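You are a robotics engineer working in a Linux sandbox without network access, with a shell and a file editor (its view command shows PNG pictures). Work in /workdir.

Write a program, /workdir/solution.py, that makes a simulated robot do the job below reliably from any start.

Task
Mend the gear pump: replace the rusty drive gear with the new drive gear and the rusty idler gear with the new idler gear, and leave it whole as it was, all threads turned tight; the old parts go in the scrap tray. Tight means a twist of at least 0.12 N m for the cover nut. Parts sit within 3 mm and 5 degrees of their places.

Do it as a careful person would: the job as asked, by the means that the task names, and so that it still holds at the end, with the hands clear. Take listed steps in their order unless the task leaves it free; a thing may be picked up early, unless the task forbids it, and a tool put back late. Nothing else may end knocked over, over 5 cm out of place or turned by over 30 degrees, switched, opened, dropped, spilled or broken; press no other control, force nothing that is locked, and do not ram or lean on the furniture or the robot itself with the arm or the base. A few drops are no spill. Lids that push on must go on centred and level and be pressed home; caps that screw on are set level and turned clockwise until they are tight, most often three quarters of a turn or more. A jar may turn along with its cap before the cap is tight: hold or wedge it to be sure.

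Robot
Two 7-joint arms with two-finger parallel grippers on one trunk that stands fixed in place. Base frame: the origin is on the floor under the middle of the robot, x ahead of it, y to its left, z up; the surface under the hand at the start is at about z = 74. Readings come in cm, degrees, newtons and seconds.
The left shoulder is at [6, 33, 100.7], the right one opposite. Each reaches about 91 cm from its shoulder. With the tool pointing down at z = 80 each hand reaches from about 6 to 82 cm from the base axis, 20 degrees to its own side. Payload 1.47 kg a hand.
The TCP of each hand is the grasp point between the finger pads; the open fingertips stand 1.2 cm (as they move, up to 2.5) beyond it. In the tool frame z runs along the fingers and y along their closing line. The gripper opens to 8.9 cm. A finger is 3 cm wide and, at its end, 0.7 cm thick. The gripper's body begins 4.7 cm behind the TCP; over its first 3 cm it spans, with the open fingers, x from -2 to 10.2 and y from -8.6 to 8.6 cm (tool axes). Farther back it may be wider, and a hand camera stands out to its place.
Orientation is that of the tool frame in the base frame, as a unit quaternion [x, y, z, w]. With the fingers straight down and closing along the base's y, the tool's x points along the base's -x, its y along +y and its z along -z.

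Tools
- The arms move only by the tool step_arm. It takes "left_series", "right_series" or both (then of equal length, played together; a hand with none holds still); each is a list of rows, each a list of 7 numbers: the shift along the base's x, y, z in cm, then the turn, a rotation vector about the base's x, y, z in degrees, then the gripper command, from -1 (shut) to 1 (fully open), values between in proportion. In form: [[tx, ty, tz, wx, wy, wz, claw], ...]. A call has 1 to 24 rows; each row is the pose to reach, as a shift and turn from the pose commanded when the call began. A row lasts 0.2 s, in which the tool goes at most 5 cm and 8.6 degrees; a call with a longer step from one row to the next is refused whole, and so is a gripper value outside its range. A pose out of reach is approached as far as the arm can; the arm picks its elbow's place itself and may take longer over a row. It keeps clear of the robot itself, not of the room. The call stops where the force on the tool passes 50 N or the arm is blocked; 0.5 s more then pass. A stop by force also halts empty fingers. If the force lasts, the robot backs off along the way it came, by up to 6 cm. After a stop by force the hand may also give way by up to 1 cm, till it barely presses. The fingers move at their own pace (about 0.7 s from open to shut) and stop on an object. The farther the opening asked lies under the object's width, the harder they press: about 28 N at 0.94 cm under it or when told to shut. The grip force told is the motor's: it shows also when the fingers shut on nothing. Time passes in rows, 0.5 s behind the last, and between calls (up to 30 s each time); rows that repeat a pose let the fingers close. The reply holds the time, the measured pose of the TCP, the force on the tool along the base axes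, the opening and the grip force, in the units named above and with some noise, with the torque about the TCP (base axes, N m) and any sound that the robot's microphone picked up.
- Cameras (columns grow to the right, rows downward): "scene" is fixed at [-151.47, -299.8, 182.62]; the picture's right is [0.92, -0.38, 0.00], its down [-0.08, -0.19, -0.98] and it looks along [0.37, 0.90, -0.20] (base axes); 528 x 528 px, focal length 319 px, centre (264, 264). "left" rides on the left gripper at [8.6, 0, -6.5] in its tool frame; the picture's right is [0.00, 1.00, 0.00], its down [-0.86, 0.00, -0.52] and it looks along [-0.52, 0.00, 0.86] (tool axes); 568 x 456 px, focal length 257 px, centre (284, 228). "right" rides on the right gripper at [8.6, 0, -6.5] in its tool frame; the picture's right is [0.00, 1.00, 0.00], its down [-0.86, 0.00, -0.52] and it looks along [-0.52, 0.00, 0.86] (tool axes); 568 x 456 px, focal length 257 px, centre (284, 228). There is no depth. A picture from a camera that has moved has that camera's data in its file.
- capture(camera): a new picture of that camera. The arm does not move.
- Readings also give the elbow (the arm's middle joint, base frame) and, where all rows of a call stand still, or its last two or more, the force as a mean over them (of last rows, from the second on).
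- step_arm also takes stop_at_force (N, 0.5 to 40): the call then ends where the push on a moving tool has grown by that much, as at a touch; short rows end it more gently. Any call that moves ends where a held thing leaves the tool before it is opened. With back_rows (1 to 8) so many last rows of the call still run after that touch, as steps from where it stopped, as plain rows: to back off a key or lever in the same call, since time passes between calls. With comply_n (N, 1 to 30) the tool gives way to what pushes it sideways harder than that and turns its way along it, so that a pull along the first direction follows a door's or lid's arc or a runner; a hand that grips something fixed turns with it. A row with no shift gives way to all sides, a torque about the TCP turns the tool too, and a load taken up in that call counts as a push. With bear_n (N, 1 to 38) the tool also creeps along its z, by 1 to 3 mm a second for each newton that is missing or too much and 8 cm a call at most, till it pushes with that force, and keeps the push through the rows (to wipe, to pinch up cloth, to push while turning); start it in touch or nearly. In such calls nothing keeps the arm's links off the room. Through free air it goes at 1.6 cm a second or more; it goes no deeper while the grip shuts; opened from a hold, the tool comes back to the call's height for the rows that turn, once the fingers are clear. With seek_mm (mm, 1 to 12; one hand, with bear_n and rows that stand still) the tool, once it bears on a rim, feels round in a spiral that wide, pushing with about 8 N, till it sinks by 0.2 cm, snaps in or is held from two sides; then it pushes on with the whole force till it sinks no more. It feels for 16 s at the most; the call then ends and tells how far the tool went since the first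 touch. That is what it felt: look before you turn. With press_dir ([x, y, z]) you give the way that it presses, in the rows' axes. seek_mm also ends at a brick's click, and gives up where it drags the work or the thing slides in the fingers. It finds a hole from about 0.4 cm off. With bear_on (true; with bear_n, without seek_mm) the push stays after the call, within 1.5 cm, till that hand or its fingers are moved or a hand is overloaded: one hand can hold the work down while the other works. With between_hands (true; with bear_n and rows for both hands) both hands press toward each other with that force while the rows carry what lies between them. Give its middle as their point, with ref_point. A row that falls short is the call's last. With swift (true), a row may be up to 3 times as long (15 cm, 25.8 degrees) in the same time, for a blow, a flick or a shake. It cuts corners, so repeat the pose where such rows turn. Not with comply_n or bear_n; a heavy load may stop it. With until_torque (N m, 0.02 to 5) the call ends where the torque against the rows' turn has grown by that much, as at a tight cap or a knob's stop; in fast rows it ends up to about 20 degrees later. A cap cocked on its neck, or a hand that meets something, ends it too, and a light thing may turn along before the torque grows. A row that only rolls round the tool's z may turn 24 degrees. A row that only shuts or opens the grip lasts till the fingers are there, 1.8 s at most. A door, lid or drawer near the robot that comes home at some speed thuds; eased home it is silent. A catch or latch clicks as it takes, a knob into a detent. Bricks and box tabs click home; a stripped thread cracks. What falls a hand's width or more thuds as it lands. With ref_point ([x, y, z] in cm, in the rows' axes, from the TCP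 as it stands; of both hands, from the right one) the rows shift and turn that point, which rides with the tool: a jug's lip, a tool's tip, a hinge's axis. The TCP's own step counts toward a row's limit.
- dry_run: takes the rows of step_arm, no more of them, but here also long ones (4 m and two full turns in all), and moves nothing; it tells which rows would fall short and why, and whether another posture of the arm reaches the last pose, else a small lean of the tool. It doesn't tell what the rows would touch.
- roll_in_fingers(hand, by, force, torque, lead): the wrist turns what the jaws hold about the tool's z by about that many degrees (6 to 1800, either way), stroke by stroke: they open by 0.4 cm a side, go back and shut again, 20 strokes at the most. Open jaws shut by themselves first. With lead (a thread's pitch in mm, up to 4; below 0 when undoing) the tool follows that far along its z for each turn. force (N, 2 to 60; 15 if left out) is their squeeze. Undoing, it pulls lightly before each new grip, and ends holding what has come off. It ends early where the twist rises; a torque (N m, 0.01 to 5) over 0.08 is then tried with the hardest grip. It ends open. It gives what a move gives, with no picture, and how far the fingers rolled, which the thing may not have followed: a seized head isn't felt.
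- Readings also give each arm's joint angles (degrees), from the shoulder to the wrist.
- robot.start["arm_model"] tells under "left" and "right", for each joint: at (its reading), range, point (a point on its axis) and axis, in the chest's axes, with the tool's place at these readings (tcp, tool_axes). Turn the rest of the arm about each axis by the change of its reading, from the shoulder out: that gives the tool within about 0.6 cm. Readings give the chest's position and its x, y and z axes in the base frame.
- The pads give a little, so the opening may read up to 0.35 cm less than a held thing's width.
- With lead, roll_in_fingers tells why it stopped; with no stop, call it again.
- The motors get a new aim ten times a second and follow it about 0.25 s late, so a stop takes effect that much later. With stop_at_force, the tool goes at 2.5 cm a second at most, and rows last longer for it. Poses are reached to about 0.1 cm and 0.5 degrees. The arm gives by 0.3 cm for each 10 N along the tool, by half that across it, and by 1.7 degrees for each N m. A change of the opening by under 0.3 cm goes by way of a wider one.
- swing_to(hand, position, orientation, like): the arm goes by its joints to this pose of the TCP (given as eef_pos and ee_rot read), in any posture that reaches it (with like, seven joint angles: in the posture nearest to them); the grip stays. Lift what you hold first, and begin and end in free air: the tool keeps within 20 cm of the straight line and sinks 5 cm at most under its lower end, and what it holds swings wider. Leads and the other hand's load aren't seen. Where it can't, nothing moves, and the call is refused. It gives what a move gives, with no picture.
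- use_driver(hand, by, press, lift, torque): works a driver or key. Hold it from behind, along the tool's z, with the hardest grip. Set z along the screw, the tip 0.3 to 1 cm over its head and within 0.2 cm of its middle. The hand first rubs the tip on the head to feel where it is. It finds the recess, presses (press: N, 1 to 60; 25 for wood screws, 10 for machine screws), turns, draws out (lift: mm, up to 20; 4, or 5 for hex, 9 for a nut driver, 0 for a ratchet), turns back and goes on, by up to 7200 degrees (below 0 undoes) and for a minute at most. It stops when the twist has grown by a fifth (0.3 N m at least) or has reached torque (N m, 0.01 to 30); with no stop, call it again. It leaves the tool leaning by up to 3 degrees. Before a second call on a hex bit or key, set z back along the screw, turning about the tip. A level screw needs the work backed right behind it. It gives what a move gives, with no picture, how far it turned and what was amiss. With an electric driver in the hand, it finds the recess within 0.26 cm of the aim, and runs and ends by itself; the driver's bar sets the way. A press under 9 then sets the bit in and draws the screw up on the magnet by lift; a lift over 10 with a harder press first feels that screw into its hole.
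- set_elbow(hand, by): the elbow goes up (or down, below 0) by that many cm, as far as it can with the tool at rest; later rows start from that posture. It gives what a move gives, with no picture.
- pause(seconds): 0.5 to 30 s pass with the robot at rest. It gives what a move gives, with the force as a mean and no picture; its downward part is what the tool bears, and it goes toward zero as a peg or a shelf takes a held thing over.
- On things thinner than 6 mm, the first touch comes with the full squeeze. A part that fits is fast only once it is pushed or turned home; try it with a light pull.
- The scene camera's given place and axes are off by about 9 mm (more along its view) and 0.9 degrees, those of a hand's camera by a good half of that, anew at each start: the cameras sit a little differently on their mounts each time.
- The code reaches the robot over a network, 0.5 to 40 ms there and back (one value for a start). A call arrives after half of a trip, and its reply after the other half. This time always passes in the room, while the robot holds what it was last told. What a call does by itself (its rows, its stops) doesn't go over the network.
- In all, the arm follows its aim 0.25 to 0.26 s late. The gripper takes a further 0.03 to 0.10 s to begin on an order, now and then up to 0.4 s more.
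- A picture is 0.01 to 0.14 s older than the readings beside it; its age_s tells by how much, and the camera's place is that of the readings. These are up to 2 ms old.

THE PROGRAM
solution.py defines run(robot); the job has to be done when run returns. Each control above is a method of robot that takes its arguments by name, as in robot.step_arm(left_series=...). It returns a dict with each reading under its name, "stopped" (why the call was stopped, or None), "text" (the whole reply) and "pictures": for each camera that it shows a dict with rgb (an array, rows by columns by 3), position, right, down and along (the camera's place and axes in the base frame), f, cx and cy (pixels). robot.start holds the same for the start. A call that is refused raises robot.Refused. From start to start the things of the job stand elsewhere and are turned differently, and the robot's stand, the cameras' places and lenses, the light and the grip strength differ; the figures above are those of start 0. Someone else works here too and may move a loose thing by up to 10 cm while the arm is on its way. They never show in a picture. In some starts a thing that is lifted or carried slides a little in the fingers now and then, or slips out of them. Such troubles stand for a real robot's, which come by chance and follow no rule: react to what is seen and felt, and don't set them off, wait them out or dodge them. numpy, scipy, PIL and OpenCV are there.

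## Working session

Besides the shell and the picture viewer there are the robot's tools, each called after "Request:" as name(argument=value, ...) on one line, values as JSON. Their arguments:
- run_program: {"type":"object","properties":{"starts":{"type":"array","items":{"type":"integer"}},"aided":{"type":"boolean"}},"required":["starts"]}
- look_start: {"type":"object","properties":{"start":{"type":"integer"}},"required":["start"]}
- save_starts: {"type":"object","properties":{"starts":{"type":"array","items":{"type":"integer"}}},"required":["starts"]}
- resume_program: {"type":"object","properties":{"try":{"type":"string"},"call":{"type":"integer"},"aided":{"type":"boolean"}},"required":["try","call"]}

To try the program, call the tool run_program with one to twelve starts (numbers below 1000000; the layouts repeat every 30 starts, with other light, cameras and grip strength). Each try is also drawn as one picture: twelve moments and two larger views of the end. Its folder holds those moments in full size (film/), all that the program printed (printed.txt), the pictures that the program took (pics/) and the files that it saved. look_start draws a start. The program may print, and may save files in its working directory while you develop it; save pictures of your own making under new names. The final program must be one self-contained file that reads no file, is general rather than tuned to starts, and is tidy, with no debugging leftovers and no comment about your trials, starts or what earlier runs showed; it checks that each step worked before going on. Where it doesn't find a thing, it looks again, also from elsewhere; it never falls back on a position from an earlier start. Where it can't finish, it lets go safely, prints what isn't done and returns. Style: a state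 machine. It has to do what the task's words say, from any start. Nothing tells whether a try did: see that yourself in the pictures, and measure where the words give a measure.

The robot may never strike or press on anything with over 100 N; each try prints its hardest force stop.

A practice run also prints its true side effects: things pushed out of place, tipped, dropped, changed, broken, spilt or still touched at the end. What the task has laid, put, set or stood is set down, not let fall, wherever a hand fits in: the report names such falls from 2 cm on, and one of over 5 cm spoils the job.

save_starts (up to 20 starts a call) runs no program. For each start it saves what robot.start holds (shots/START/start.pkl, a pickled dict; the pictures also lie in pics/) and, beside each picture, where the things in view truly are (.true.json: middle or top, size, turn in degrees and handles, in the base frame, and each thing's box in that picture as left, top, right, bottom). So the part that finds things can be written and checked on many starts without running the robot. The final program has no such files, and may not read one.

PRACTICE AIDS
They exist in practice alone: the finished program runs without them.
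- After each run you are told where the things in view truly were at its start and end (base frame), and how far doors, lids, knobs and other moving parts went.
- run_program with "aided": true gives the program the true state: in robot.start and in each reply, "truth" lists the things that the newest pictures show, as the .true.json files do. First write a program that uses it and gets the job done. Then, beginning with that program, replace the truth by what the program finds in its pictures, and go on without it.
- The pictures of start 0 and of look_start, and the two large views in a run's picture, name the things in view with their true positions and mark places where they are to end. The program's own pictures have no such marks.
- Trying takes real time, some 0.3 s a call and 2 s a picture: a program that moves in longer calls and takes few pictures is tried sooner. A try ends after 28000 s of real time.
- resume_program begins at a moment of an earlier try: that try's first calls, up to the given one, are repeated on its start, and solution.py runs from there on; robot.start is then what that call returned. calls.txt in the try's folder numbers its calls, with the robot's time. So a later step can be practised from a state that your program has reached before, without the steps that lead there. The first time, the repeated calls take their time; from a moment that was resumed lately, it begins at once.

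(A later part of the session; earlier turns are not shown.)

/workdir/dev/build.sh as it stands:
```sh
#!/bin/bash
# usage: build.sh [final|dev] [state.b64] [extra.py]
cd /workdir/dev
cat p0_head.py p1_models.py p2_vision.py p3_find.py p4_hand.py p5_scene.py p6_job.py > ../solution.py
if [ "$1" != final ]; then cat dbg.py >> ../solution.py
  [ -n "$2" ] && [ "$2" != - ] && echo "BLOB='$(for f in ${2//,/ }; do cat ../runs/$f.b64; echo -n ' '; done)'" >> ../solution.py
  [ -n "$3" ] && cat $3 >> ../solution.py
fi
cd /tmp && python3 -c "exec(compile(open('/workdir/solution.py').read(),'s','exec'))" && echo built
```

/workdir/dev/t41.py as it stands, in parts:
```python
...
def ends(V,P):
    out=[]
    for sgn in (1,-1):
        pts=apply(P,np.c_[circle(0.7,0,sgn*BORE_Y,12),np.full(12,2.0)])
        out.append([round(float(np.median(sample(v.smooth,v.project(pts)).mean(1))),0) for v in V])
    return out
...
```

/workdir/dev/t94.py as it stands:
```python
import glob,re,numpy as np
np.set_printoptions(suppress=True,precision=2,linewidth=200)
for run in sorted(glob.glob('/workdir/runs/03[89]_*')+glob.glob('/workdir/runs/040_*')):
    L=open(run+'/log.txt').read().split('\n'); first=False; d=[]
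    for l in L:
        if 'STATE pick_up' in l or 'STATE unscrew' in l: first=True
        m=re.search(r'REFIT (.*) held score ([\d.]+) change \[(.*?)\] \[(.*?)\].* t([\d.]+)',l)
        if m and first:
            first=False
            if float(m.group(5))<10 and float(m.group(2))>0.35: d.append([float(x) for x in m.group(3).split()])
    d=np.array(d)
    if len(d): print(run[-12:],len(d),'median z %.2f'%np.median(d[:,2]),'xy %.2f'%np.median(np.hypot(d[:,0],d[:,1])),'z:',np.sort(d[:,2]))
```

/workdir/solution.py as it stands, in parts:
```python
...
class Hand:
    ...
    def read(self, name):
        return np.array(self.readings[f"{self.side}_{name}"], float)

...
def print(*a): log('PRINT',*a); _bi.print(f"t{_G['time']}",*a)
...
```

View /tmp/fk/a.png

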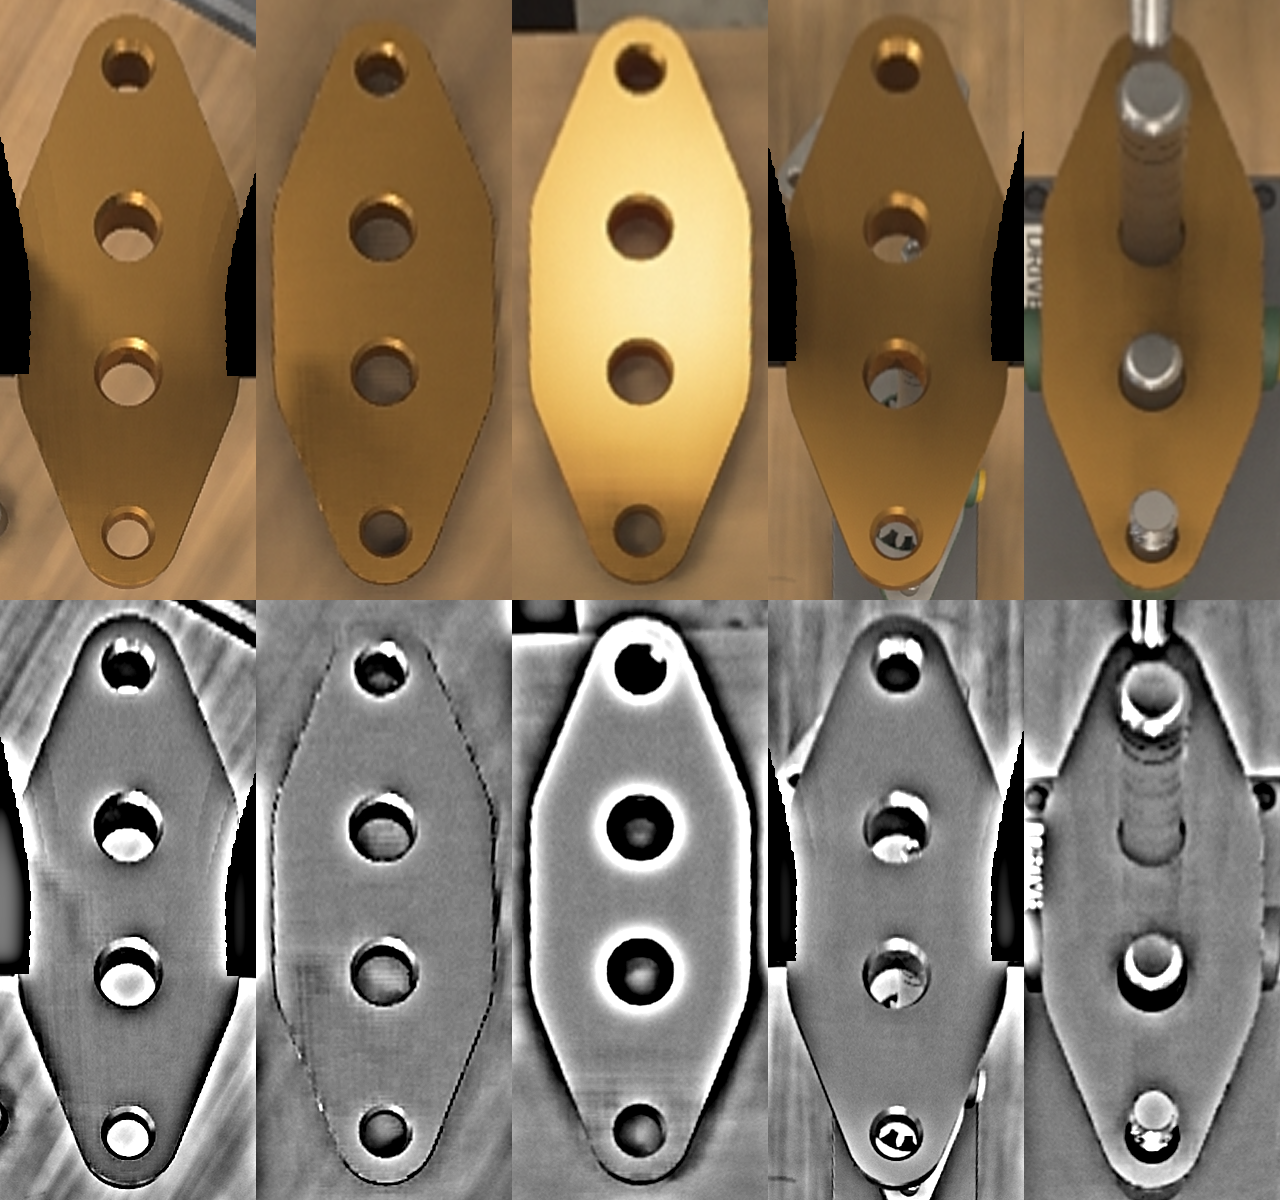

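```bash
cd /workdir/dev; for s in 150 152; do grep -v dry ../runs/045_start$s/log.txt | grep -B9 -A26 "fingers shut to" | grep -v -E "step_ . n[0-9]+  \[.*op 8\.[89]" | cut -c1-200; echo; done; sed -i "s#glob.glob('/workdir/runs/03\[89\]_\*')+glob.glob('/workdir/runs/040_\*')#glob.glob('/workdir/runs/045_*')#" t94.py; python3 t94.py
```

```text
[321 t 599.8 r 830] STATE pick_up cover nut rss 392
[323 t 601.9 r 832]   GRIP left width 1.7 mounts True lean in part 0 twist,lean -16.0 0.0 gaps 0.4
[325 t 602.9 r 833]   LOOK 43 left aim-tool [-0.19 -0.09 -0.13 -0.16  0.06  0.04]
[325 t 602.9 r 834]   REFIT cover nut  score 0.61 change [ 0.15 -0.01 -0.  ] [ 0.   0.  -0.2] mid [59.17 19.95 74.9 ] y-150.2 t0.1 TRUE  0.1s
[326 t 604.3 r 835]    step_ l n1  [59.28 20.03 81.5 ] F [0.2, -0.4, -0.4] T [-0.03, -0.01, 0.0] op 3.16 0.2 j [3, 26, 12, 109, -7, 45, -11] 
[327 t 606.8 r 837]    step_ l n10 {'stop_at_force': 6} [59.17 19.99 76.98] F [0.2, -0.1, -0.3] T [0.0, 0.0, -0.01] op 3.16 0.1 j [4, 31, 10, 110, -9, 40, -10] 
[328 t 608.3 r 838]    step_ l n2  [59.18 19.99 76.98] F [0.04, -0.07, 0.03] T [0.02, 0.04, 0.04] op 0.02 20.0 j [4, 31, 10, 110, -9, 40, -10] 
[329 t 609.7 r 839]    step_ l n2  [59.18 19.99 76.98] F [0.19, 0.12, -0.09] T [0.0, 0.04, 0.0] op 3.2 0.0 j [4, 31, 10, 110, -9, 40, -10] 
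[329 t 609.7 r 839] PRINT In pick_up: the fingers shut to 0.0 cm on the cover nut, not to 1.7
[329 t 609.7 r 839] STATE recover cover nut rss 392
[330 t 610.7 r 840]    step_ l n2  [59.09 20.   84.05] F [0.4, 0.3, 0.6] T [-0.03, 0.0, 0.0] op 3.2 0.0 j [3, 23, 12, 109, -6, 49, -12] 
[330 t 610.7 r 840] STATE hunt cover nut rss 392
[334 t 612.9 r 842]   LOOK 44 left aim-tool [-0.01 -0.21 -0.09 -0.19  0.17  0.16]
[338 t 616.1 r 846]   LOOK 45 left aim-tool [-0.1  -0.16 -0.08  0.01 -0.3  -0.04]
[342 t 620.1 r 851]   LOOK 46 left aim-tool [ 0.02  0.07  0.19 -0.14  0.08 -0.01]
[342 t 620.1 r 852]   FIND_NUT [60.41 19.59 75.  ] [66.3 73.8 73.8] 0.16 TRUE  1.1s
[342 t 620.1 r 852]   EXAMINE [59.17 19.95 74.15] 4.0 False [('cover nut', 'lost')]
[342 t 620.1 r 852]   STRANGERS [[60.5, 29.5], [91.5, 51.5], [91.5, 57.5]] 0.1s
[346 t 624.7 r 857]   LOOK 47 left aim-tool [-0.06  0.04 -0.12  0.16  0.02 -0.13]
[350 t 627.7 r 862]   LOOK 48 left aim-tool [ 0.    0.   -0.06  0.28  0.23 -0.05]
[354 t 630.8 r 866]   LOOK 49 left aim-tool [-0.02  0.02  0.01 -0.16  0.13 -0.09]
[354 t 630.8 r 867]   FIND_NUT [60.73 29.71 74.14] [-0. -0. 19.] 0.55 TRUE  0.8s
[354 t 630.8 r 867]   COLOUR_FITS cover nut True 0.0s
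[354 t 630.8 r 867]   EXAMINE [60.5  29.5  74.15] 2.5 True [('cover nut', 'bench')]
[354 t 630.8 r 867] STATE pick_up cover nut rss 392
[356 t 633.7 r 870]   GRIP left width 1.7 mounts True lean in part 0 twist,lean 82.0 0.0 gaps 0.39
[358 t 634.7 r 872]   LOOK 50 left aim-tool [-0.   -0.11  0.1   0.   -0.   -0.29]
[358 t 634.7 r 872]   REFIT cover nut  score 0.69 change [-0.03  0.02 -0.  ] [ 0.  -0.   0.8] mid [60.7  29.72 74.89] y19.8 t0.0 TRUE  0.0s

[302 t 531.5 r 727] STATE pick_up cover nut rss 369
[304 t 534.1 r 729]   GRIP left width 1.7 mounts True lean in part 0 twist,lean -46.0 0.0 gaps 0.4
[306 t 535.1 r 730]   LOOK 44 left aim-tool [-0.01 -0.01  0.04  0.08 -0.11  0.06]
[306 t 535.1 r 731]   REFIT cover nut  score 0.61 change [-0.01  0.06 -0.  ] [ 0.  -0.   2.5] mid [59.03 20.03 74.85] y-177.4 t0.1 TRUE  0.0s
[307 t 536.5 r 732]    step_ l n1  [59.   20.06 81.36] F [0.4, -0.2, 0.3] T [-0.02, -0.02, 0.01] op 3.22 0.1 j [-3, 27, 18, 109, -11, 46, -36] 
[308 t 539.1 r 733]    step_ l n10 {'stop_at_force': 6} [59.03 20.05 76.91] F [-1.2, -0.3, -0.3] T [0.01, -0.01, 0.01] op 3.22 0.1 j [-2, 32, 16, 110, -13, 40, -35] 
[309 t 540.4 r 735]    step_ l n2  [59.03 20.06 76.91] F [-0.01, -0.08, -0.14] T [-0.05, 0.0, -0.02] op 0.0 21.8 j [-2, 32, 16, 110, -13, 40, -35] 
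[310 t 541.7 r 736]    step_ l n2  [59.02 20.05 76.91] F [-0.16, 0.23, -0.17] T [0.01, 0.03, 0.03] op 3.19 0.1 j [-2, 32, 16, 110, -13, 40, -35] 
[310 t 541.7 r 736] PRINT In pick_up: the fingers shut to 0.0 cm on the cover nut, not to 1.7
[310 t 541.7 r 736] STATE recover cover nut rss 369
[311 t 542.7 r 736]    step_ l n2  [59.02 19.99 83.84] F [0.0, -0.2, -0.5] T [-0.02, -0.01, 0.0] op 3.19 0.1 j [-3, 24, 18, 108, -10, 49, -37] 
[311 t 542.7 r 736] STATE hunt cover nut rss 369
[315 t 544.9 r 739]   LOOK 45 left aim-tool [ 0.08 -0.04  0.   -0.06 -0.1  -0.08]
[319 t 548.1 r 743]   LOOK 46 left aim-tool [ 0.03 -0.08  0.04  0.18 -0.18  0.19]
[323 t 551.6 r 747]   LOOK 47 left aim-tool [-0.05 -0.01  0.02 -0.01 -0.04  0.  ]
[323 t 551.6 r 748]   FIND_NUT [59.82 18.63 74.95] [65.5 74.9 74.9] 0.17 TRUE  1.0s
[323 t 551.6 r 748]   EXAMINE [59.03 20.03 74.1 ] 4.0 False [('cover nut', 'lost')]
[323 t 551.6 r 748]   STRANGERS [[64.5, 27.0], [86.0, 55.0], [43.5, -13.5], [85.5, 64.5]] 0.1s
[327 t 555.7 r 752]   LOOK 48 left aim-tool [ 0.02  0.06 -0.01 -0.24 -0.1  -0.19]
[331 t 558.8 r 756]   LOOK 49 left aim-tool [ 0.02 -0.01  0.02  0.04 -0.11  0.25]
[335 t 561.8 r 759]   LOOK 50 left aim-tool [-0.03 -0.03 -0.08 -0.05 -0.06 -0.12]
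[335 t 561.8 r 760]   FIND_NUT [64.77 26.85 74.09] [ 0.  -0.  61.8] 0.65 TRUE  0.7s
[335 t 561.8 r 760]   COLOUR_FITS cover nut True 0.0s
[335 t 561.8 r 760]   EXAMINE [64.5 27.  74.1] 2.5 True [('cover nut', 'bench')]
[335 t 561.8 r 760] STATE pick_up cover nut rss 369
[337 t 564.7 r 762]   GRIP left width 1.7 mounts True lean in part 0 twist,lean 68.0 0.0 gaps 0.39
[339 t 565.8 r 763]   LOOK 51 left aim-tool [ 0.11  0.06 -0.09  0.14  0.22 -0.17]
[339 t 565.8 r 763]   REFIT cover nut  score 0.68 change [-0.01 -0.    0.  ] [ 0.  -0.   0.4] mid [64.76 26.85 74.84] y62.3 t0.0 TRUE  0.0s

045_start145 10 median z 0.01 xy 0.03 z: [-0.04 -0.03 -0.03 -0.01  0.    0.01  0.01  0.01  0.03  0.06]
045_start148 10 median z 0.03 xy 0.04 z: [-0.02 -0.    0.01  0.02  0.02  0.03  0.04  0.05  0.08  0.17]
045_start149 9 median z 0.04 xy 0.03 z: [-0.02 -0.01  0.03  0.03  0.04  0.05  0.06  0.1   0.13]
045_start150 10 median z 0.04 xy 0.06 z: [-0.02 -0.01  0.01  0.01  0.02  0.06  0.07  0.08  0.08  0.1 ]
045_start151 10 median z 0.01 xy 0.04 z: [-0.03 -0.02 -0.01 -0.01 -0.    0.02  0.03  0.03  0.04  0.07]
045_start152 10 median z 0.02 xy 0.05 z: [-0.05 -0.02 -0.01  0.01  0.02  0.02  0.04  0.06  0.1   0.14]
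045_start153 10 median z 0.07 xy 0.06 z: [-0.02  0.    0.02  0.05  0.07  0.07  0.08  0.1   0.11  0.74]
45_start5009 10 median z 0.04 xy 0.03 z: [-0.01 -0.    0.    0.01  0.03  0.04  0.06  0.06  0.06  0.08]
```

```bash
cd /workdir/dev; ./build.sh final; cd ..; wc -l solution.py; awk 'length>120{print FILENAME": "FNR}' solution.py; python3 -m pyflakes solution.py 2>&1 | head; python3 -m pycodestyle --max-line-length=120 solution.py 2>&1 | head; grep -n "#" solution.py; grep -n -i -E "open\(|pickle|truth|start [0-9]|trial|debug|time\.|print\(" solution.py; python3 - <<'E'
import ast,re,collections
src=open('/workdir/solution.py').read(); t=ast.parse(src)
defs=set()
for n in ast.walk(t):
    if isinstance(n,(ast.FunctionDef,ast.ClassDef)): defs.add(n.name)
    elif isinstance(n,ast.Name) and isinstance(n.ctx,ast.Store): defs.add(n.id)
    elif isinstance(n,ast.Attribute) and isinstance(n.ctx,ast.Store): defs.add(n.attr)
    elif isinstance(n,ast.alias): defs.add(n.asname or n.name)
    elif isinstance(n,ast.arg): defs.add(n.arg)
loads=collections.Counter([n.id for n in ast.walk(t) if isinstance(n,ast.Name) and isinstance(n.ctx,ast.Load)]+[n.attr for n in ast.walk(t) if isinstance(n,ast.Attribute) and isinstance(n.ctx,ast.Load)])
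print('unused:',[d for d in defs if not loads[d]])
for f in ast.walk(t):
    if isinstance(f,ast.FunctionDef):
        st={n.id for n in ast.walk(f) if isinstance(n,ast.Name) and isinstance(n.ctx,ast.Store)}|{a.arg for a in f.args.args}
        ld={n.id for n in ast.walk(f) if isinstance(n,ast.Name) and isinstance(n.ctx,ast.Load)}
        if st-ld-{'_','self'}: print(f.name,st-ld-{'_','self'})
E
```

```text
built
2047 solution.py
python3.13: No module named pyflakes
python3.13: No module named pycodestyle
17:# ------------------------------------------------------------------ geometry
88:# -------------------------------------------------------------- part models
310:# ------------------------------------------------------------------- vision
530:# ----------------------------------------------------------- finding things
774:# ------------------------------------------------------------------- motion
1050:# ---------------------------------------------------------------- the scene
1301:# -------------------------------------------------------- the state machine
1344:    # -- getting about
1409:    # -- looking
1587:    # -- states: finding things
1659:    # -- states: the work
2014:    # -- states: trouble and the end
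338:    """One picture of a hand camera, with the pose of the tool and the opening of the fingers at that time."""
1325:                print(f"In {state.__name__}: {trouble}")
2036:                print(f"In finish: {trouble}")
2038:            print("Not done: the things of the job were not all found, so the pump is as it was.")
2040:            print("Not done: " + "; ".join(f"{part.name} to the {goal}" for part, goal in undone) + ".")
2042:            print("The pump is mended.")
unused: ['__init__', '_']
```

Request:
run_program(starts=[200,201,202,203,204,205,206,207])

```text
start 200: the program ran to its end; ended at 721 s after 423 calls; force stops 0; side effects: none; picture: runs/046_start200/film.png
truly, at the start (base frame, cm): new drive gear middle [43.3, 16.3, 78.7], turned -108.0 degrees; new idler gear middle [68.9, -5.3, 77.4], turned 41.0 degrees; wear plate middle [56.0, 18.5, 80.9], turned -90.0 degrees; pump cover middle [56.0, 18.5, 82.4], turned -90.0 degrees; cover nut middle [56.0, 24.3, 83.7], turned -90.0 degrees; cover nut middle [56.0, 12.7, 83.7], turned -90.0 degrees; rusty drive gear middle [56.0, 20.3, 80.3], turned -90.0 degrees; scrap top [45.0, -7.5, 74.4], turned -90.0 degrees; scrap tray middle [45.0, -7.5, 75.7], turned -90.0 degrees; leaflet middle [81.1, 28.3, 87.3], turned -86.0 degrees
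truly, at the end (base frame, cm): new drive gear middle [56.0, 20.3, 80.3], turned -91.0 degrees; pump cover middle [56.0, 18.5, 82.4], turned -90.0 degrees; cover nut middle [56.0, 24.3, 83.7], turned 11.0 degrees; cover nut middle [56.0, 12.7, 83.7], turned 43.0 degrees; rusty drive gear middle [44.4, -9.3, 76.4], turned -157.0 degrees; rusty idler gear middle [48.0, -3.9, 76.4], turned -158.0 degrees; scrap top [45.0, -7.5, 74.4], turned -90.0 degrees; turning holder middle [49.3, -78.2, 78.3], turned -90.0 degrees; boring holder middle [58.8, -78.2, 78.2], turned -90.0 degrees
In pick_up: the fingers shut to 0.0 cm on the cover nut, not to 1.7
In tighten: the nut is not tight on the cover
The pump is mended.

start 201: the program ran to its end; ended at 700 s after 384 calls; force stops 0; side effects: none; picture: runs/046_start201/film.png
truly, at the start (base frame, cm): new drive gear middle [63.7, 8.2, 78.7], turned 17.0 degrees; new idler gear middle [63.8, -8.7, 77.4], turned -112.0 degrees; wear plate middle [51.0, 8.5, 80.9], turned -90.0 degrees; pump cover middle [51.0, 8.5, 82.4], turned -90.0 degrees; cover nut middle [51.0, 14.3, 83.7], turned -90.0 degrees; cover nut middle [51.0, 2.7, 83.7], turned -90.0 degrees; rusty drive gear middle [51.0, 10.3, 80.3], turned -90.0 degrees; scrap top [40.0, -17.5, 74.4], turned -90.0 degrees; scrap tray middle [40.0, -17.5, 75.7], turned -90.0 degrees; leaflet middle [81.2, 13.2, 87.3], turned -80.0 degrees
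truly, at the end (base frame, cm): new drive gear middle [51.0, 10.3, 80.3], turned 1.0 degrees; wear plate middle [51.0, 8.6, 80.9], turned -90.0 degrees; pump cover middle [51.0, 8.5, 82.4], turned -90.0 degrees; cover nut middle [51.0, 14.3, 83.7], turned 14.0 degrees; cover nut middle [51.0, 2.7, 83.7], turned 47.0 degrees; rusty drive gear middle [40.3, -13.9, 76.4], turned 119.0 degrees; rusty idler gear middle [40.3, -21.8, 76.4], turned -97.0 degrees; scrap top [40.0, -17.5, 74.4], turned -90.0 degrees; scrap tray middle [40.0, -17.5, 75.7], turned -90.0 degrees
The pump is mended.

start 202: the program ran to its end; ended at 726 s after 395 calls; force stops 0; side effects: none; picture: runs/046_start202/film.png
truly, at the start (base frame, cm): new drive gear middle [40.9, -8.7, 78.7], turned -14.0 degrees; new idler gear middle [49.0, -24.8, 76.5], turned -97.0 degrees; wear plate middle [51.0, -1.5, 80.9], turned -90.0 degrees; pump cover middle [51.0, -1.5, 82.4], turned -90.0 degrees; cover nut middle [51.0, 4.3, 83.7], turned -90.0 degrees; cover nut middle [51.0, -7.3, 83.7], turned -90.0 degrees; rusty drive gear middle [51.0, 0.3, 80.3], turned -90.0 degrees; scrap top [39.2, -27.4, 74.4], turned -88.0 degrees; scrap tray middle [39.2, -27.4, 75.7], turned -88.0 degrees
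truly, at the end (base frame, cm): new drive gear middle [51.0, 0.3, 80.3], turned 0.0 degrees; wear plate middle [51.0, -1.5, 80.9], turned -90.0 degrees; pump cover middle [51.0, -1.5, 82.4], turned -90.0 degrees; cover nut middle [51.0, 4.3, 83.7], turned 74.0 degrees; cover nut middle [51.0, -7.3, 83.7], turned -2.0 degrees; rusty drive gear middle [39.4, -29.1, 76.4], turned 149.0 degrees; rusty idler gear middle [39.7, -22.9, 76.4], turned 33.0 degrees; scrap top [39.2, -27.5, 74.4], turned -88.0 degrees; scrap tray middle [39.2, -27.5, 75.7], turned -88.0 degrees
The pump is mended.

start 203: the program ran to its end; ended at 789 s after 408 calls; force stops 0; side effects: none; picture: runs/046_start203/film.png
truly, at the start (base frame, cm): new drive gear middle [71.0, -7.9, 78.7], turned -13.0 degrees; new idler gear middle [68.4, -20.9, 76.4], turned 156.0 degrees; wear plate middle [51.0, 8.5, 80.9], turned -90.0 degrees; pump cover middle [51.0, 8.5, 82.4], turned -90.0 degrees; cover nut middle [51.0, 14.3, 83.7], turned -90.0 degrees; cover nut middle [51.0, 2.7, 83.7], turned -90.0 degrees; rusty drive gear middle [51.0, 10.3, 80.3], turned -90.0 degrees; scrap top [40.0, -17.5, 74.4], turned -90.0 degrees; scrap tray middle [40.0, -17.5, 75.7], turned -90.0 degrees; leaflet middle [72.2, 21.6, 87.3], turned -99.0 degrees
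truly, at the end (base frame, cm): new drive gear middle [51.0, 10.3, 80.3], turned 4.0 degrees; wear plate middle [51.0, 8.5, 80.9], turned -90.0 degrees; pump cover middle [51.0, 8.5, 82.4], turned -90.0 degrees; cover nut middle [51.0, 14.3, 83.7], turned -21.0 degrees; cover nut middle [51.0, 2.7, 83.7], turned 45.0 degrees; rusty drive gear middle [40.8, -15.2, 76.5], turned -159.0 degrees; rusty idler gear middle [39.7, -21.4, 76.5], turned -89.0 degrees; scrap top [40.0, -17.5, 74.4], turned -90.0 degrees; scrap tray middle [40.0, -17.5, 75.7], turned -90.0 degrees
The pump is mended.

start 204: the program ran to its end; ended at 675 s after 379 calls; force stops 0; side effects: none; picture: runs/046_start204/film.png
truly, at the start (base frame, cm): new drive gear middle [61.7, -6.6, 78.7], turned 144.0 degrees; new idler gear middle [39.3, 1.5, 77.4], turned 78.0 degrees; wear plate middle [51.0, 3.5, 80.9], turned -90.0 degrees; pump cover middle [51.0, 3.5, 82.4], turned -90.0 degrees; cover nut middle [51.0, 9.3, 83.7], turned -90.0 degrees; cover nut middle [51.0, -2.3, 83.7], turned -90.0 degrees; rusty drive gear middle [51.0, 5.3, 80.3], turned -90.0 degrees; scrap top [40.0, -22.5, 74.4], turned -90.0 degrees; scrap tray middle [40.0, -22.5, 75.7], turned -90.0 degrees
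truly, at the end (base frame, cm): new drive gear middle [51.0, 5.3, 80.3], turned 149.0 degrees; wear plate middle [51.0, 3.5, 80.9], turned -90.0 degrees; pump cover middle [51.0, 3.5, 82.4], turned -90.0 degrees; cover nut middle [51.0, 9.3, 83.7], turned 14.0 degrees; cover nut middle [51.0, -2.3, 83.7], turned -17.0 degrees; rusty drive gear middle [41.3, -20.0, 76.5], turned 47.0 degrees; rusty idler gear middle [38.8, -27.2, 76.4], turned -94.0 degrees; scrap top [40.0, -22.5, 74.4], turned -90.0 degrees; scrap tray middle [40.0, -22.5, 75.7], turned -90.0 degrees
The pump is mended.

start 205: the program ran to its end; ended at 668 s after 372 calls; force stops 0; side effects: none; picture: runs/046_start205/film.png
truly, at the start (base frame, cm): new drive gear middle [50.6, -25.3, 78.7], turned 6.0 degrees; new idler gear middle [62.0, 5.9, 77.4], turned 10.0 degrees; wear plate middle [51.0, 3.5, 80.9], turned -90.0 degrees; pump cover middle [51.0, 3.5, 82.4], turned -90.0 degrees; cover nut middle [51.0, 9.3, 83.7], turned -90.0 degrees; cover nut middle [51.0, -2.3, 83.7], turned -90.0 degrees; rusty drive gear middle [51.0, 5.3, 80.3], turned -90.0 degrees; scrap top [40.0, -22.5, 74.4], turned -90.0 degrees; scrap tray middle [40.0, -22.5, 75.7], turned -90.0 degrees
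truly, at the end (base frame, cm): new drive gear middle [51.0, 5.3, 80.3], turned 31.0 degrees; wear plate middle [51.0, 3.5, 80.9], turned -90.0 degrees; pump cover middle [50.9, 3.5, 82.4], turned -90.0 degrees; cover nut middle [51.0, 9.3, 83.7], turned 11.0 degrees; cover nut middle [51.0, -2.3, 83.7], turned 14.0 degrees; rusty drive gear middle [40.6, -24.3, 76.5], turned 59.0 degrees; rusty idler gear middle [41.0, -18.1, 76.4], turned 32.0 degrees; scrap top [40.0, -22.5, 74.4], turned -90.0 degrees; scrap tray middle [40.0, -22.5, 75.7], turned -90.0 degrees
The pump is mended.

start 206: the program ran to its end; ended at 666 s after 361 calls; force stops 0; side effects: none; picture: runs/046_start206/film.png
truly, at the start (base frame, cm): new drive gear middle [71.5, 10.3, 78.7], turned -143.0 degrees; new idler gear middle [57.6, -13.3, 77.4], turned -122.0 degrees; wear plate middle [56.0, 8.5, 80.9], turned -90.0 degrees; pump cover middle [56.0, 8.5, 82.4], turned -90.0 degrees; cover nut middle [56.0, 14.3, 83.7], turned -90.0 degrees; cover nut middle [56.0, 2.7, 83.7], turned -90.0 degrees; rusty drive gear middle [56.0, 10.3, 80.3], turned -90.0 degrees; scrap top [45.0, -17.5, 74.4], turned -90.0 degrees; scrap tray middle [45.0, -17.5, 75.7], turned -90.0 degrees
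truly, at the end (base frame, cm): new drive gear middle [56.0, 10.4, 80.3], turned -150.0 degrees; wear plate middle [56.0, 8.6, 80.9], turned -90.0 degrees; pump cover middle [56.0, 8.6, 82.4], turned -90.0 degrees; cover nut middle [56.0, 14.3, 83.7], turned 13.0 degrees; cover nut middle [56.0, 2.7, 83.7], turned 46.0 degrees; rusty drive gear middle [45.2, -15.3, 76.4], turned -151.0 degrees; rusty idler gear middle [44.6, -20.6, 76.4], turned -89.0 degrees; scrap top [45.0, -17.5, 74.4], turned -90.0 degrees; scrap tray middle [45.0, -17.5, 75.7], turned -90.0 degrees
The pump is mended.

start 207: the program ran to its end; ended at 682 s after 363 calls; force stops 0; side effects: none; picture: runs/046_start207/film.png
truly, at the start (base frame, cm): new drive gear middle [74.8, -1.1, 78.7], turned 127.0 degrees; new idler gear middle [73.8, 16.7, 77.4], turned 47.0 degrees; wear plate middle [61.0, 8.5, 80.9], turned -90.0 degrees; pump cover middle [61.0, 8.5, 82.4], turned -90.0 degrees; cover nut middle [61.0, 14.3, 83.7], turned -90.0 degrees; cover nut middle [61.0, 2.7, 83.7], turned -90.0 degrees; rusty drive gear middle [61.0, 10.3, 80.3], turned -90.0 degrees; scrap top [50.0, -17.5, 74.4], turned -90.0 degrees; scrap tray middle [50.0, -17.5, 75.7], turned -90.0 degrees
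truly, at the end (base frame, cm): new drive gear middle [61.0, 10.3, 80.3], turned 149.0 degrees; wear plate middle [61.0, 8.6, 80.9], turned -90.0 degrees; pump cover middle [61.0, 8.6, 82.4], turned -90.0 degrees; cover nut middle [61.0, 14.3, 83.7], turned -3.0 degrees; cover nut middle [61.0, 2.7, 83.7], turned -16.0 degrees; rusty drive gear middle [50.1, -13.9, 76.4], turned 120.0 degrees; rusty idler gear middle [50.7, -21.5, 76.4], turned -68.0 degrees; scrap top [50.0, -17.5, 74.4], turned -90.0 degrees; scrap tray middle [50.0, -17.5, 75.7], turned -90.0 degrees
The pump is mended.
```

View /workdir/runs/046_start200/film.png

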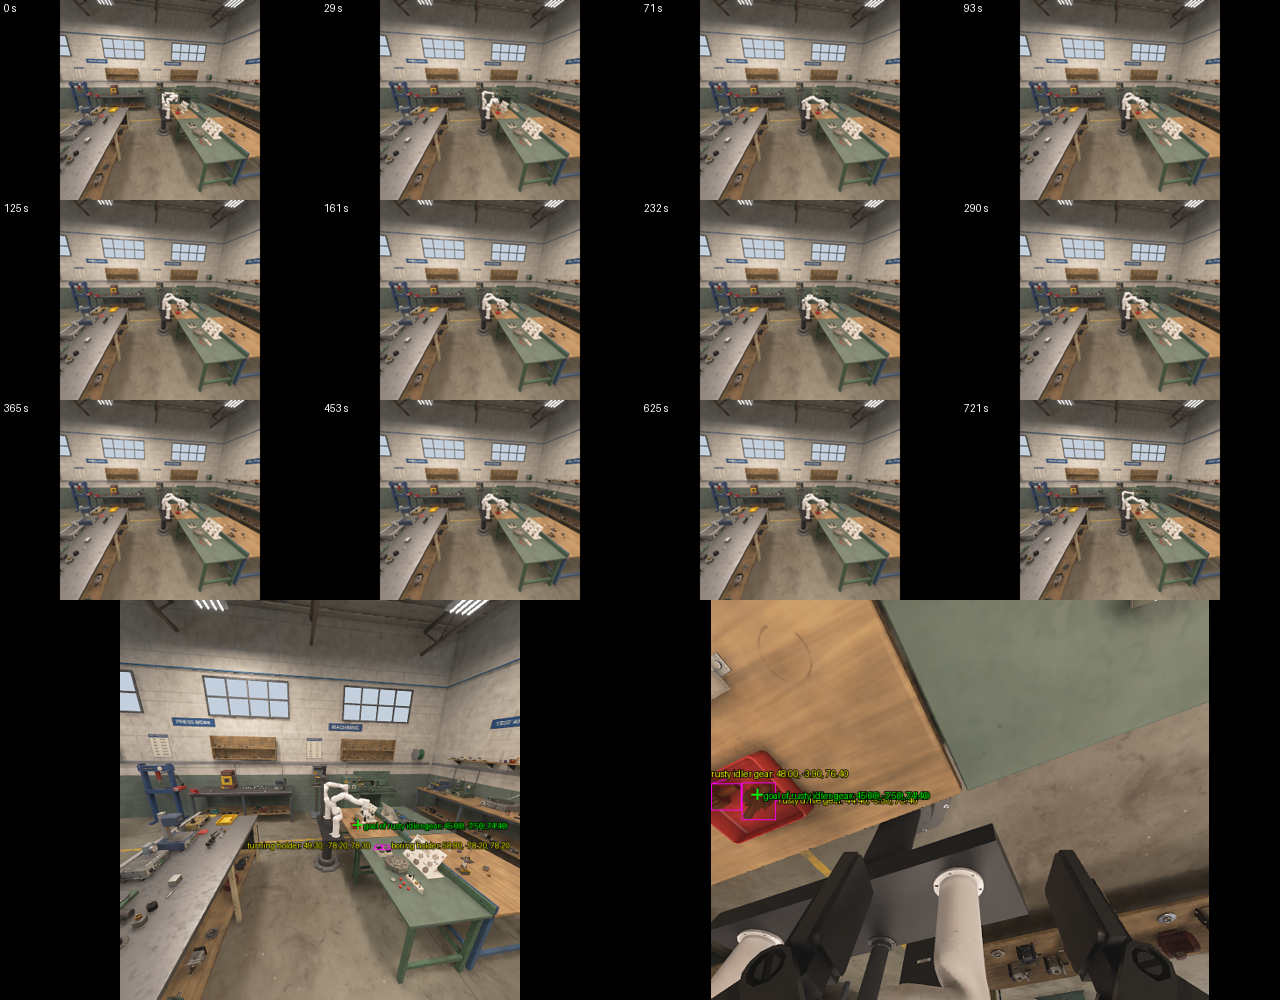

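```bash
cd /workdir/runs/046_start200; grep -v dry_run calls.txt | tail -110 | awk '{printf "%s:%s:%s  ", $1,$2,$4} END{print ""}'; ls pics | grep png | tail -12; ls film
```

```text
302:533.1:step_arm  303:537.9:step_arm  304:541.2:step_arm  305:545.9:step_arm  306:549.2:step_arm  307:554.1:step_arm  308:557.4:step_arm  309:562.1:step_arm  310:563.8:step_arm  311:564.5:step_arm  312:565.2:step_arm  313:565.9:step_arm  314:567.0:step_arm  315:567.7:step_arm  316:568.7:pause  317:568.7:capture  319:571.3:step_arm  320:572.3:pause  321:572.3:capture  322:573.6:step_arm  323:576.1:step_arm  324:577.4:step_arm  325:578.7:step_arm  326:579.6:step_arm  328:580.6:step_arm  329:581.6:pause  330:581.6:capture  332:583.6:step_arm  333:584.6:pause  334:584.7:capture  336:587.0:step_arm  337:588.0:pause  338:588.0:capture  340:591.1:step_arm  341:592.1:pause  342:592.1:capture  344:594.1:step_arm  345:595.1:pause  346:595.1:capture  348:597.2:step_arm  349:598.2:pause  350:598.2:capture  352:601.5:step_arm  353:602.5:pause  354:602.5:capture  355:603.8:step_arm  356:606.3:step_arm  357:607.6:step_arm  358:608.5:step_arm  360:610.9:step_arm  361:611.9:pause  362:611.9:capture  363:613.4:step_arm  364:615.2:step_arm  365:616.4:step_arm  366:617.5:step_arm  367:618.2:step_arm  369:620.5:step_arm  370:621.5:pause  371:621.5:capture  372:622.5:step_arm  373:625.1:step_arm  374:626.8:step_arm  375:629.8:step_arm  376:634.5:step_arm  377:637.8:step_arm  378:642.3:step_arm  379:645.6:step_arm  380:650.8:step_arm  381:654.3:step_arm  382:659.0:step_arm  383:662.3:step_arm  384:666.9:step_arm  385:670.3:step_arm  386:675.0:step_arm  387:680.3:step_arm  388:683.7:step_arm  389:688.4:step_arm  390:691.9:step_arm  391:692.6:step_arm  392:693.3:step_arm  393:694.0:step_arm  394:694.7:step_arm  395:695.4:step_arm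  396:696.1:step_arm  397:696.8:step_arm  398:697.5:step_arm  399:698.2:step_arm  400:698.9:step_arm  401:699.6:step_arm  402:700.4:step_arm  403:701.0:step_arm  404:702.2:step_arm  405:703.0:step_arm  406:704.0:pause  407:704.0:capture  409:705.9:step_arm  410:706.9:pause  411:706.9:capture  412:708.0:step_arm  413:710.5:step_arm  414:712.0:step_arm  415:712.7:step_arm  416:713.5:step_arm  417:714.1:step_arm  418:715.2:step_arm  419:716.0:step_arm  420:717.0:pause  421:717.0:capture  423:721.1:step_arm  
374_left.png
378_left.png
382_left.png
387_left.png
391_left.png
395_left.png
399_left.png
407_left.png
416_left.png
455_left.png
459_left.png
469_left.png
00_0s.png
01_29s.png
02_71s.png
03_93s.png
04_125s.png
05_161s.png
06_232s.png
07_290s.png
08_365s.png
09_453s.png
10_625s.png
11_721s.png
```

```bash
cd /workdir/runs; cat > /workdir/dev/ends.py <<'E'
import sys,glob,cv2,numpy as np
ims=[]
for r in sorted(glob.glob(f'/workdir/runs/{sys.argv[1]}_start*')):
    f=sorted(glob.glob(r+'/pics/*_left.png'))[-1]; im=cv2.imread(f)[:400,84:484].copy()
    cv2.putText(im,r.split('start')[-1],(5,22),0,0.7,(255,255,255),2); ims.append(im)
while len(ims)%4: ims.append(0*ims[0])
cv2.imwrite('/tmp/fk/ends.png',np.vstack([np.hstack(ims[k:k+4]) for k in range(0,len(ims),4)]))
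E
python3 /workdir/dev/ends.py 046
```

```text
(no output)
```

View /tmp/fk/ends.png

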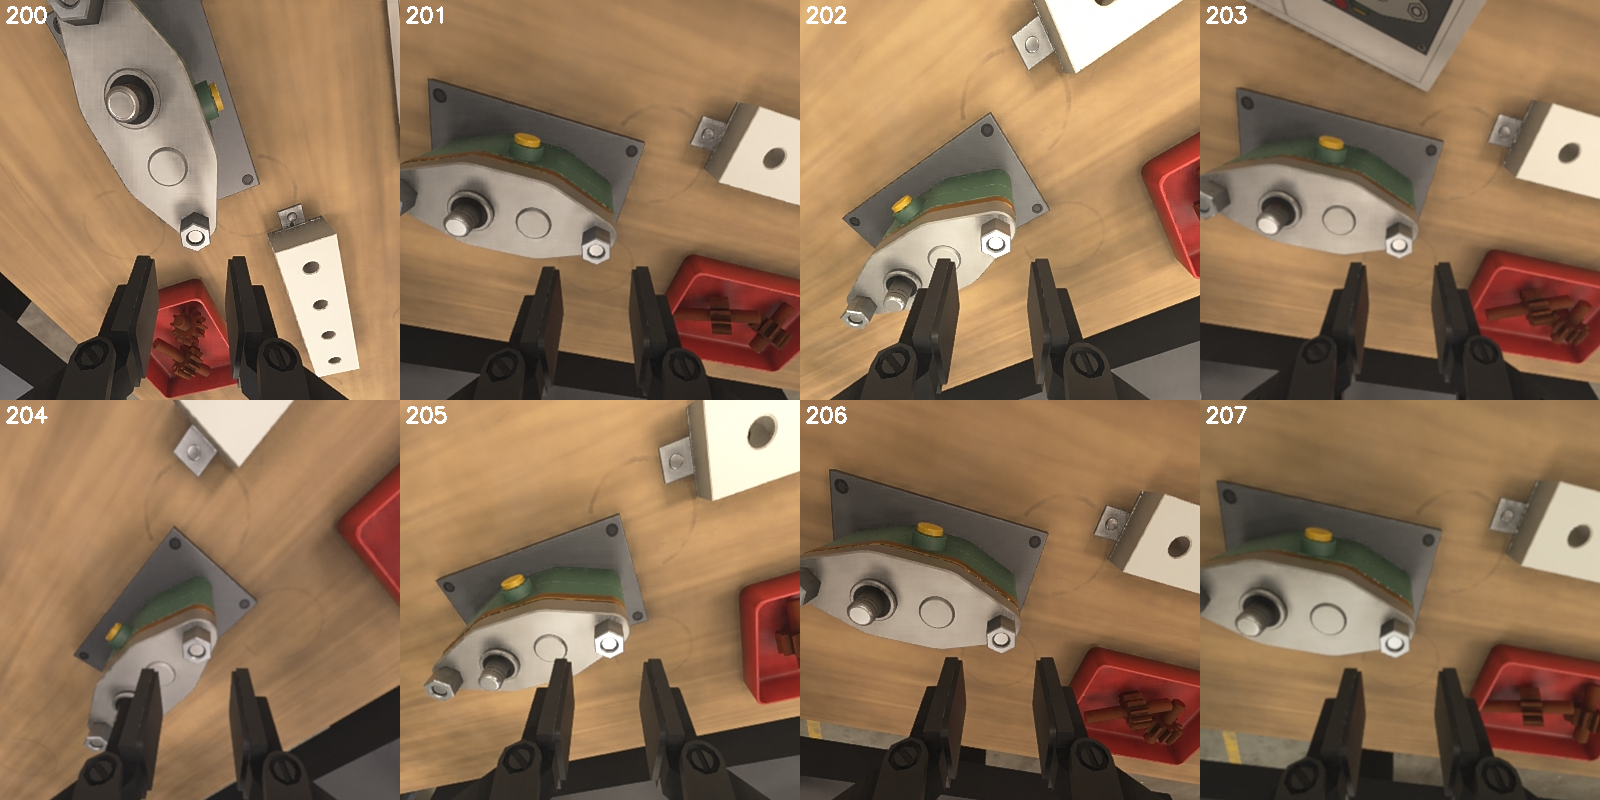

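```bash
cd /workdir; wc -l solution.py; md5sum solution.py; ls; ls dev; grep -n "open(\|pickle\|truth\|dbg" solution.py | head
```

```text
2047 solution.py
5c33f1c7919c802f03cc9d9104920671  solution.py
dev
pics
runs
shots
solution.py
start0
t_list.py
t_mont.py
t_mont2.py
v
a1.py
a2.py
a3.py
ba.py
build.sh
cal.pkl
dbg.py
e1.py
e2.py
e3.py
e4.py
e5.py
e6.py
e7.py
e8.py
e9.py
ed.py
ends.py
eps.pkl
fake.py
fake2.py
geo.py
k1.pkl
k18.pkl
k23.pkl
k27.pkl
k28.pkl
k37.pkl
k70.pkl
k8.pkl
layouts.pkl
lg.sh
lib0.py
mont.py
ortho.py
p0_head.py
p1_models.py
p2_vision.py
p3_find.py
p4_hand.py
p5_scene.py
p6_job.py
t1.py
t2.py
t3.py
t4.py
t40.py
t41.py
t42.py
t43.py
t44.py
t45.py
t46.py
t5.py
t50.py
t51.py
t52.py
t53.py
t6.py
t60.py
t61.py
t62.py
t63.py
t64.py
t65.py
t66.py
t67.py
t7.py
t70.py
t71.py
t72.py
t73.py
t74.py
t8.py
t80.py
t81.py
t82.py
t83.py
t84.py
t85.py
t86.py
t87.py
t88.py
t89.py
t9.py
t90.py
t91.py
t92.py
t93.py
t94.py
t95.py
t96.py
t97.py
t98.py
tr.py
tv.py
v1
v10
v11
v2
v3
v4
v5
v6
v7
v8
v9
x1.py
x2.py
x3.py
x4.py
x5.py
x6.py
x7.py
x8.py
xl.py
xs.py
```

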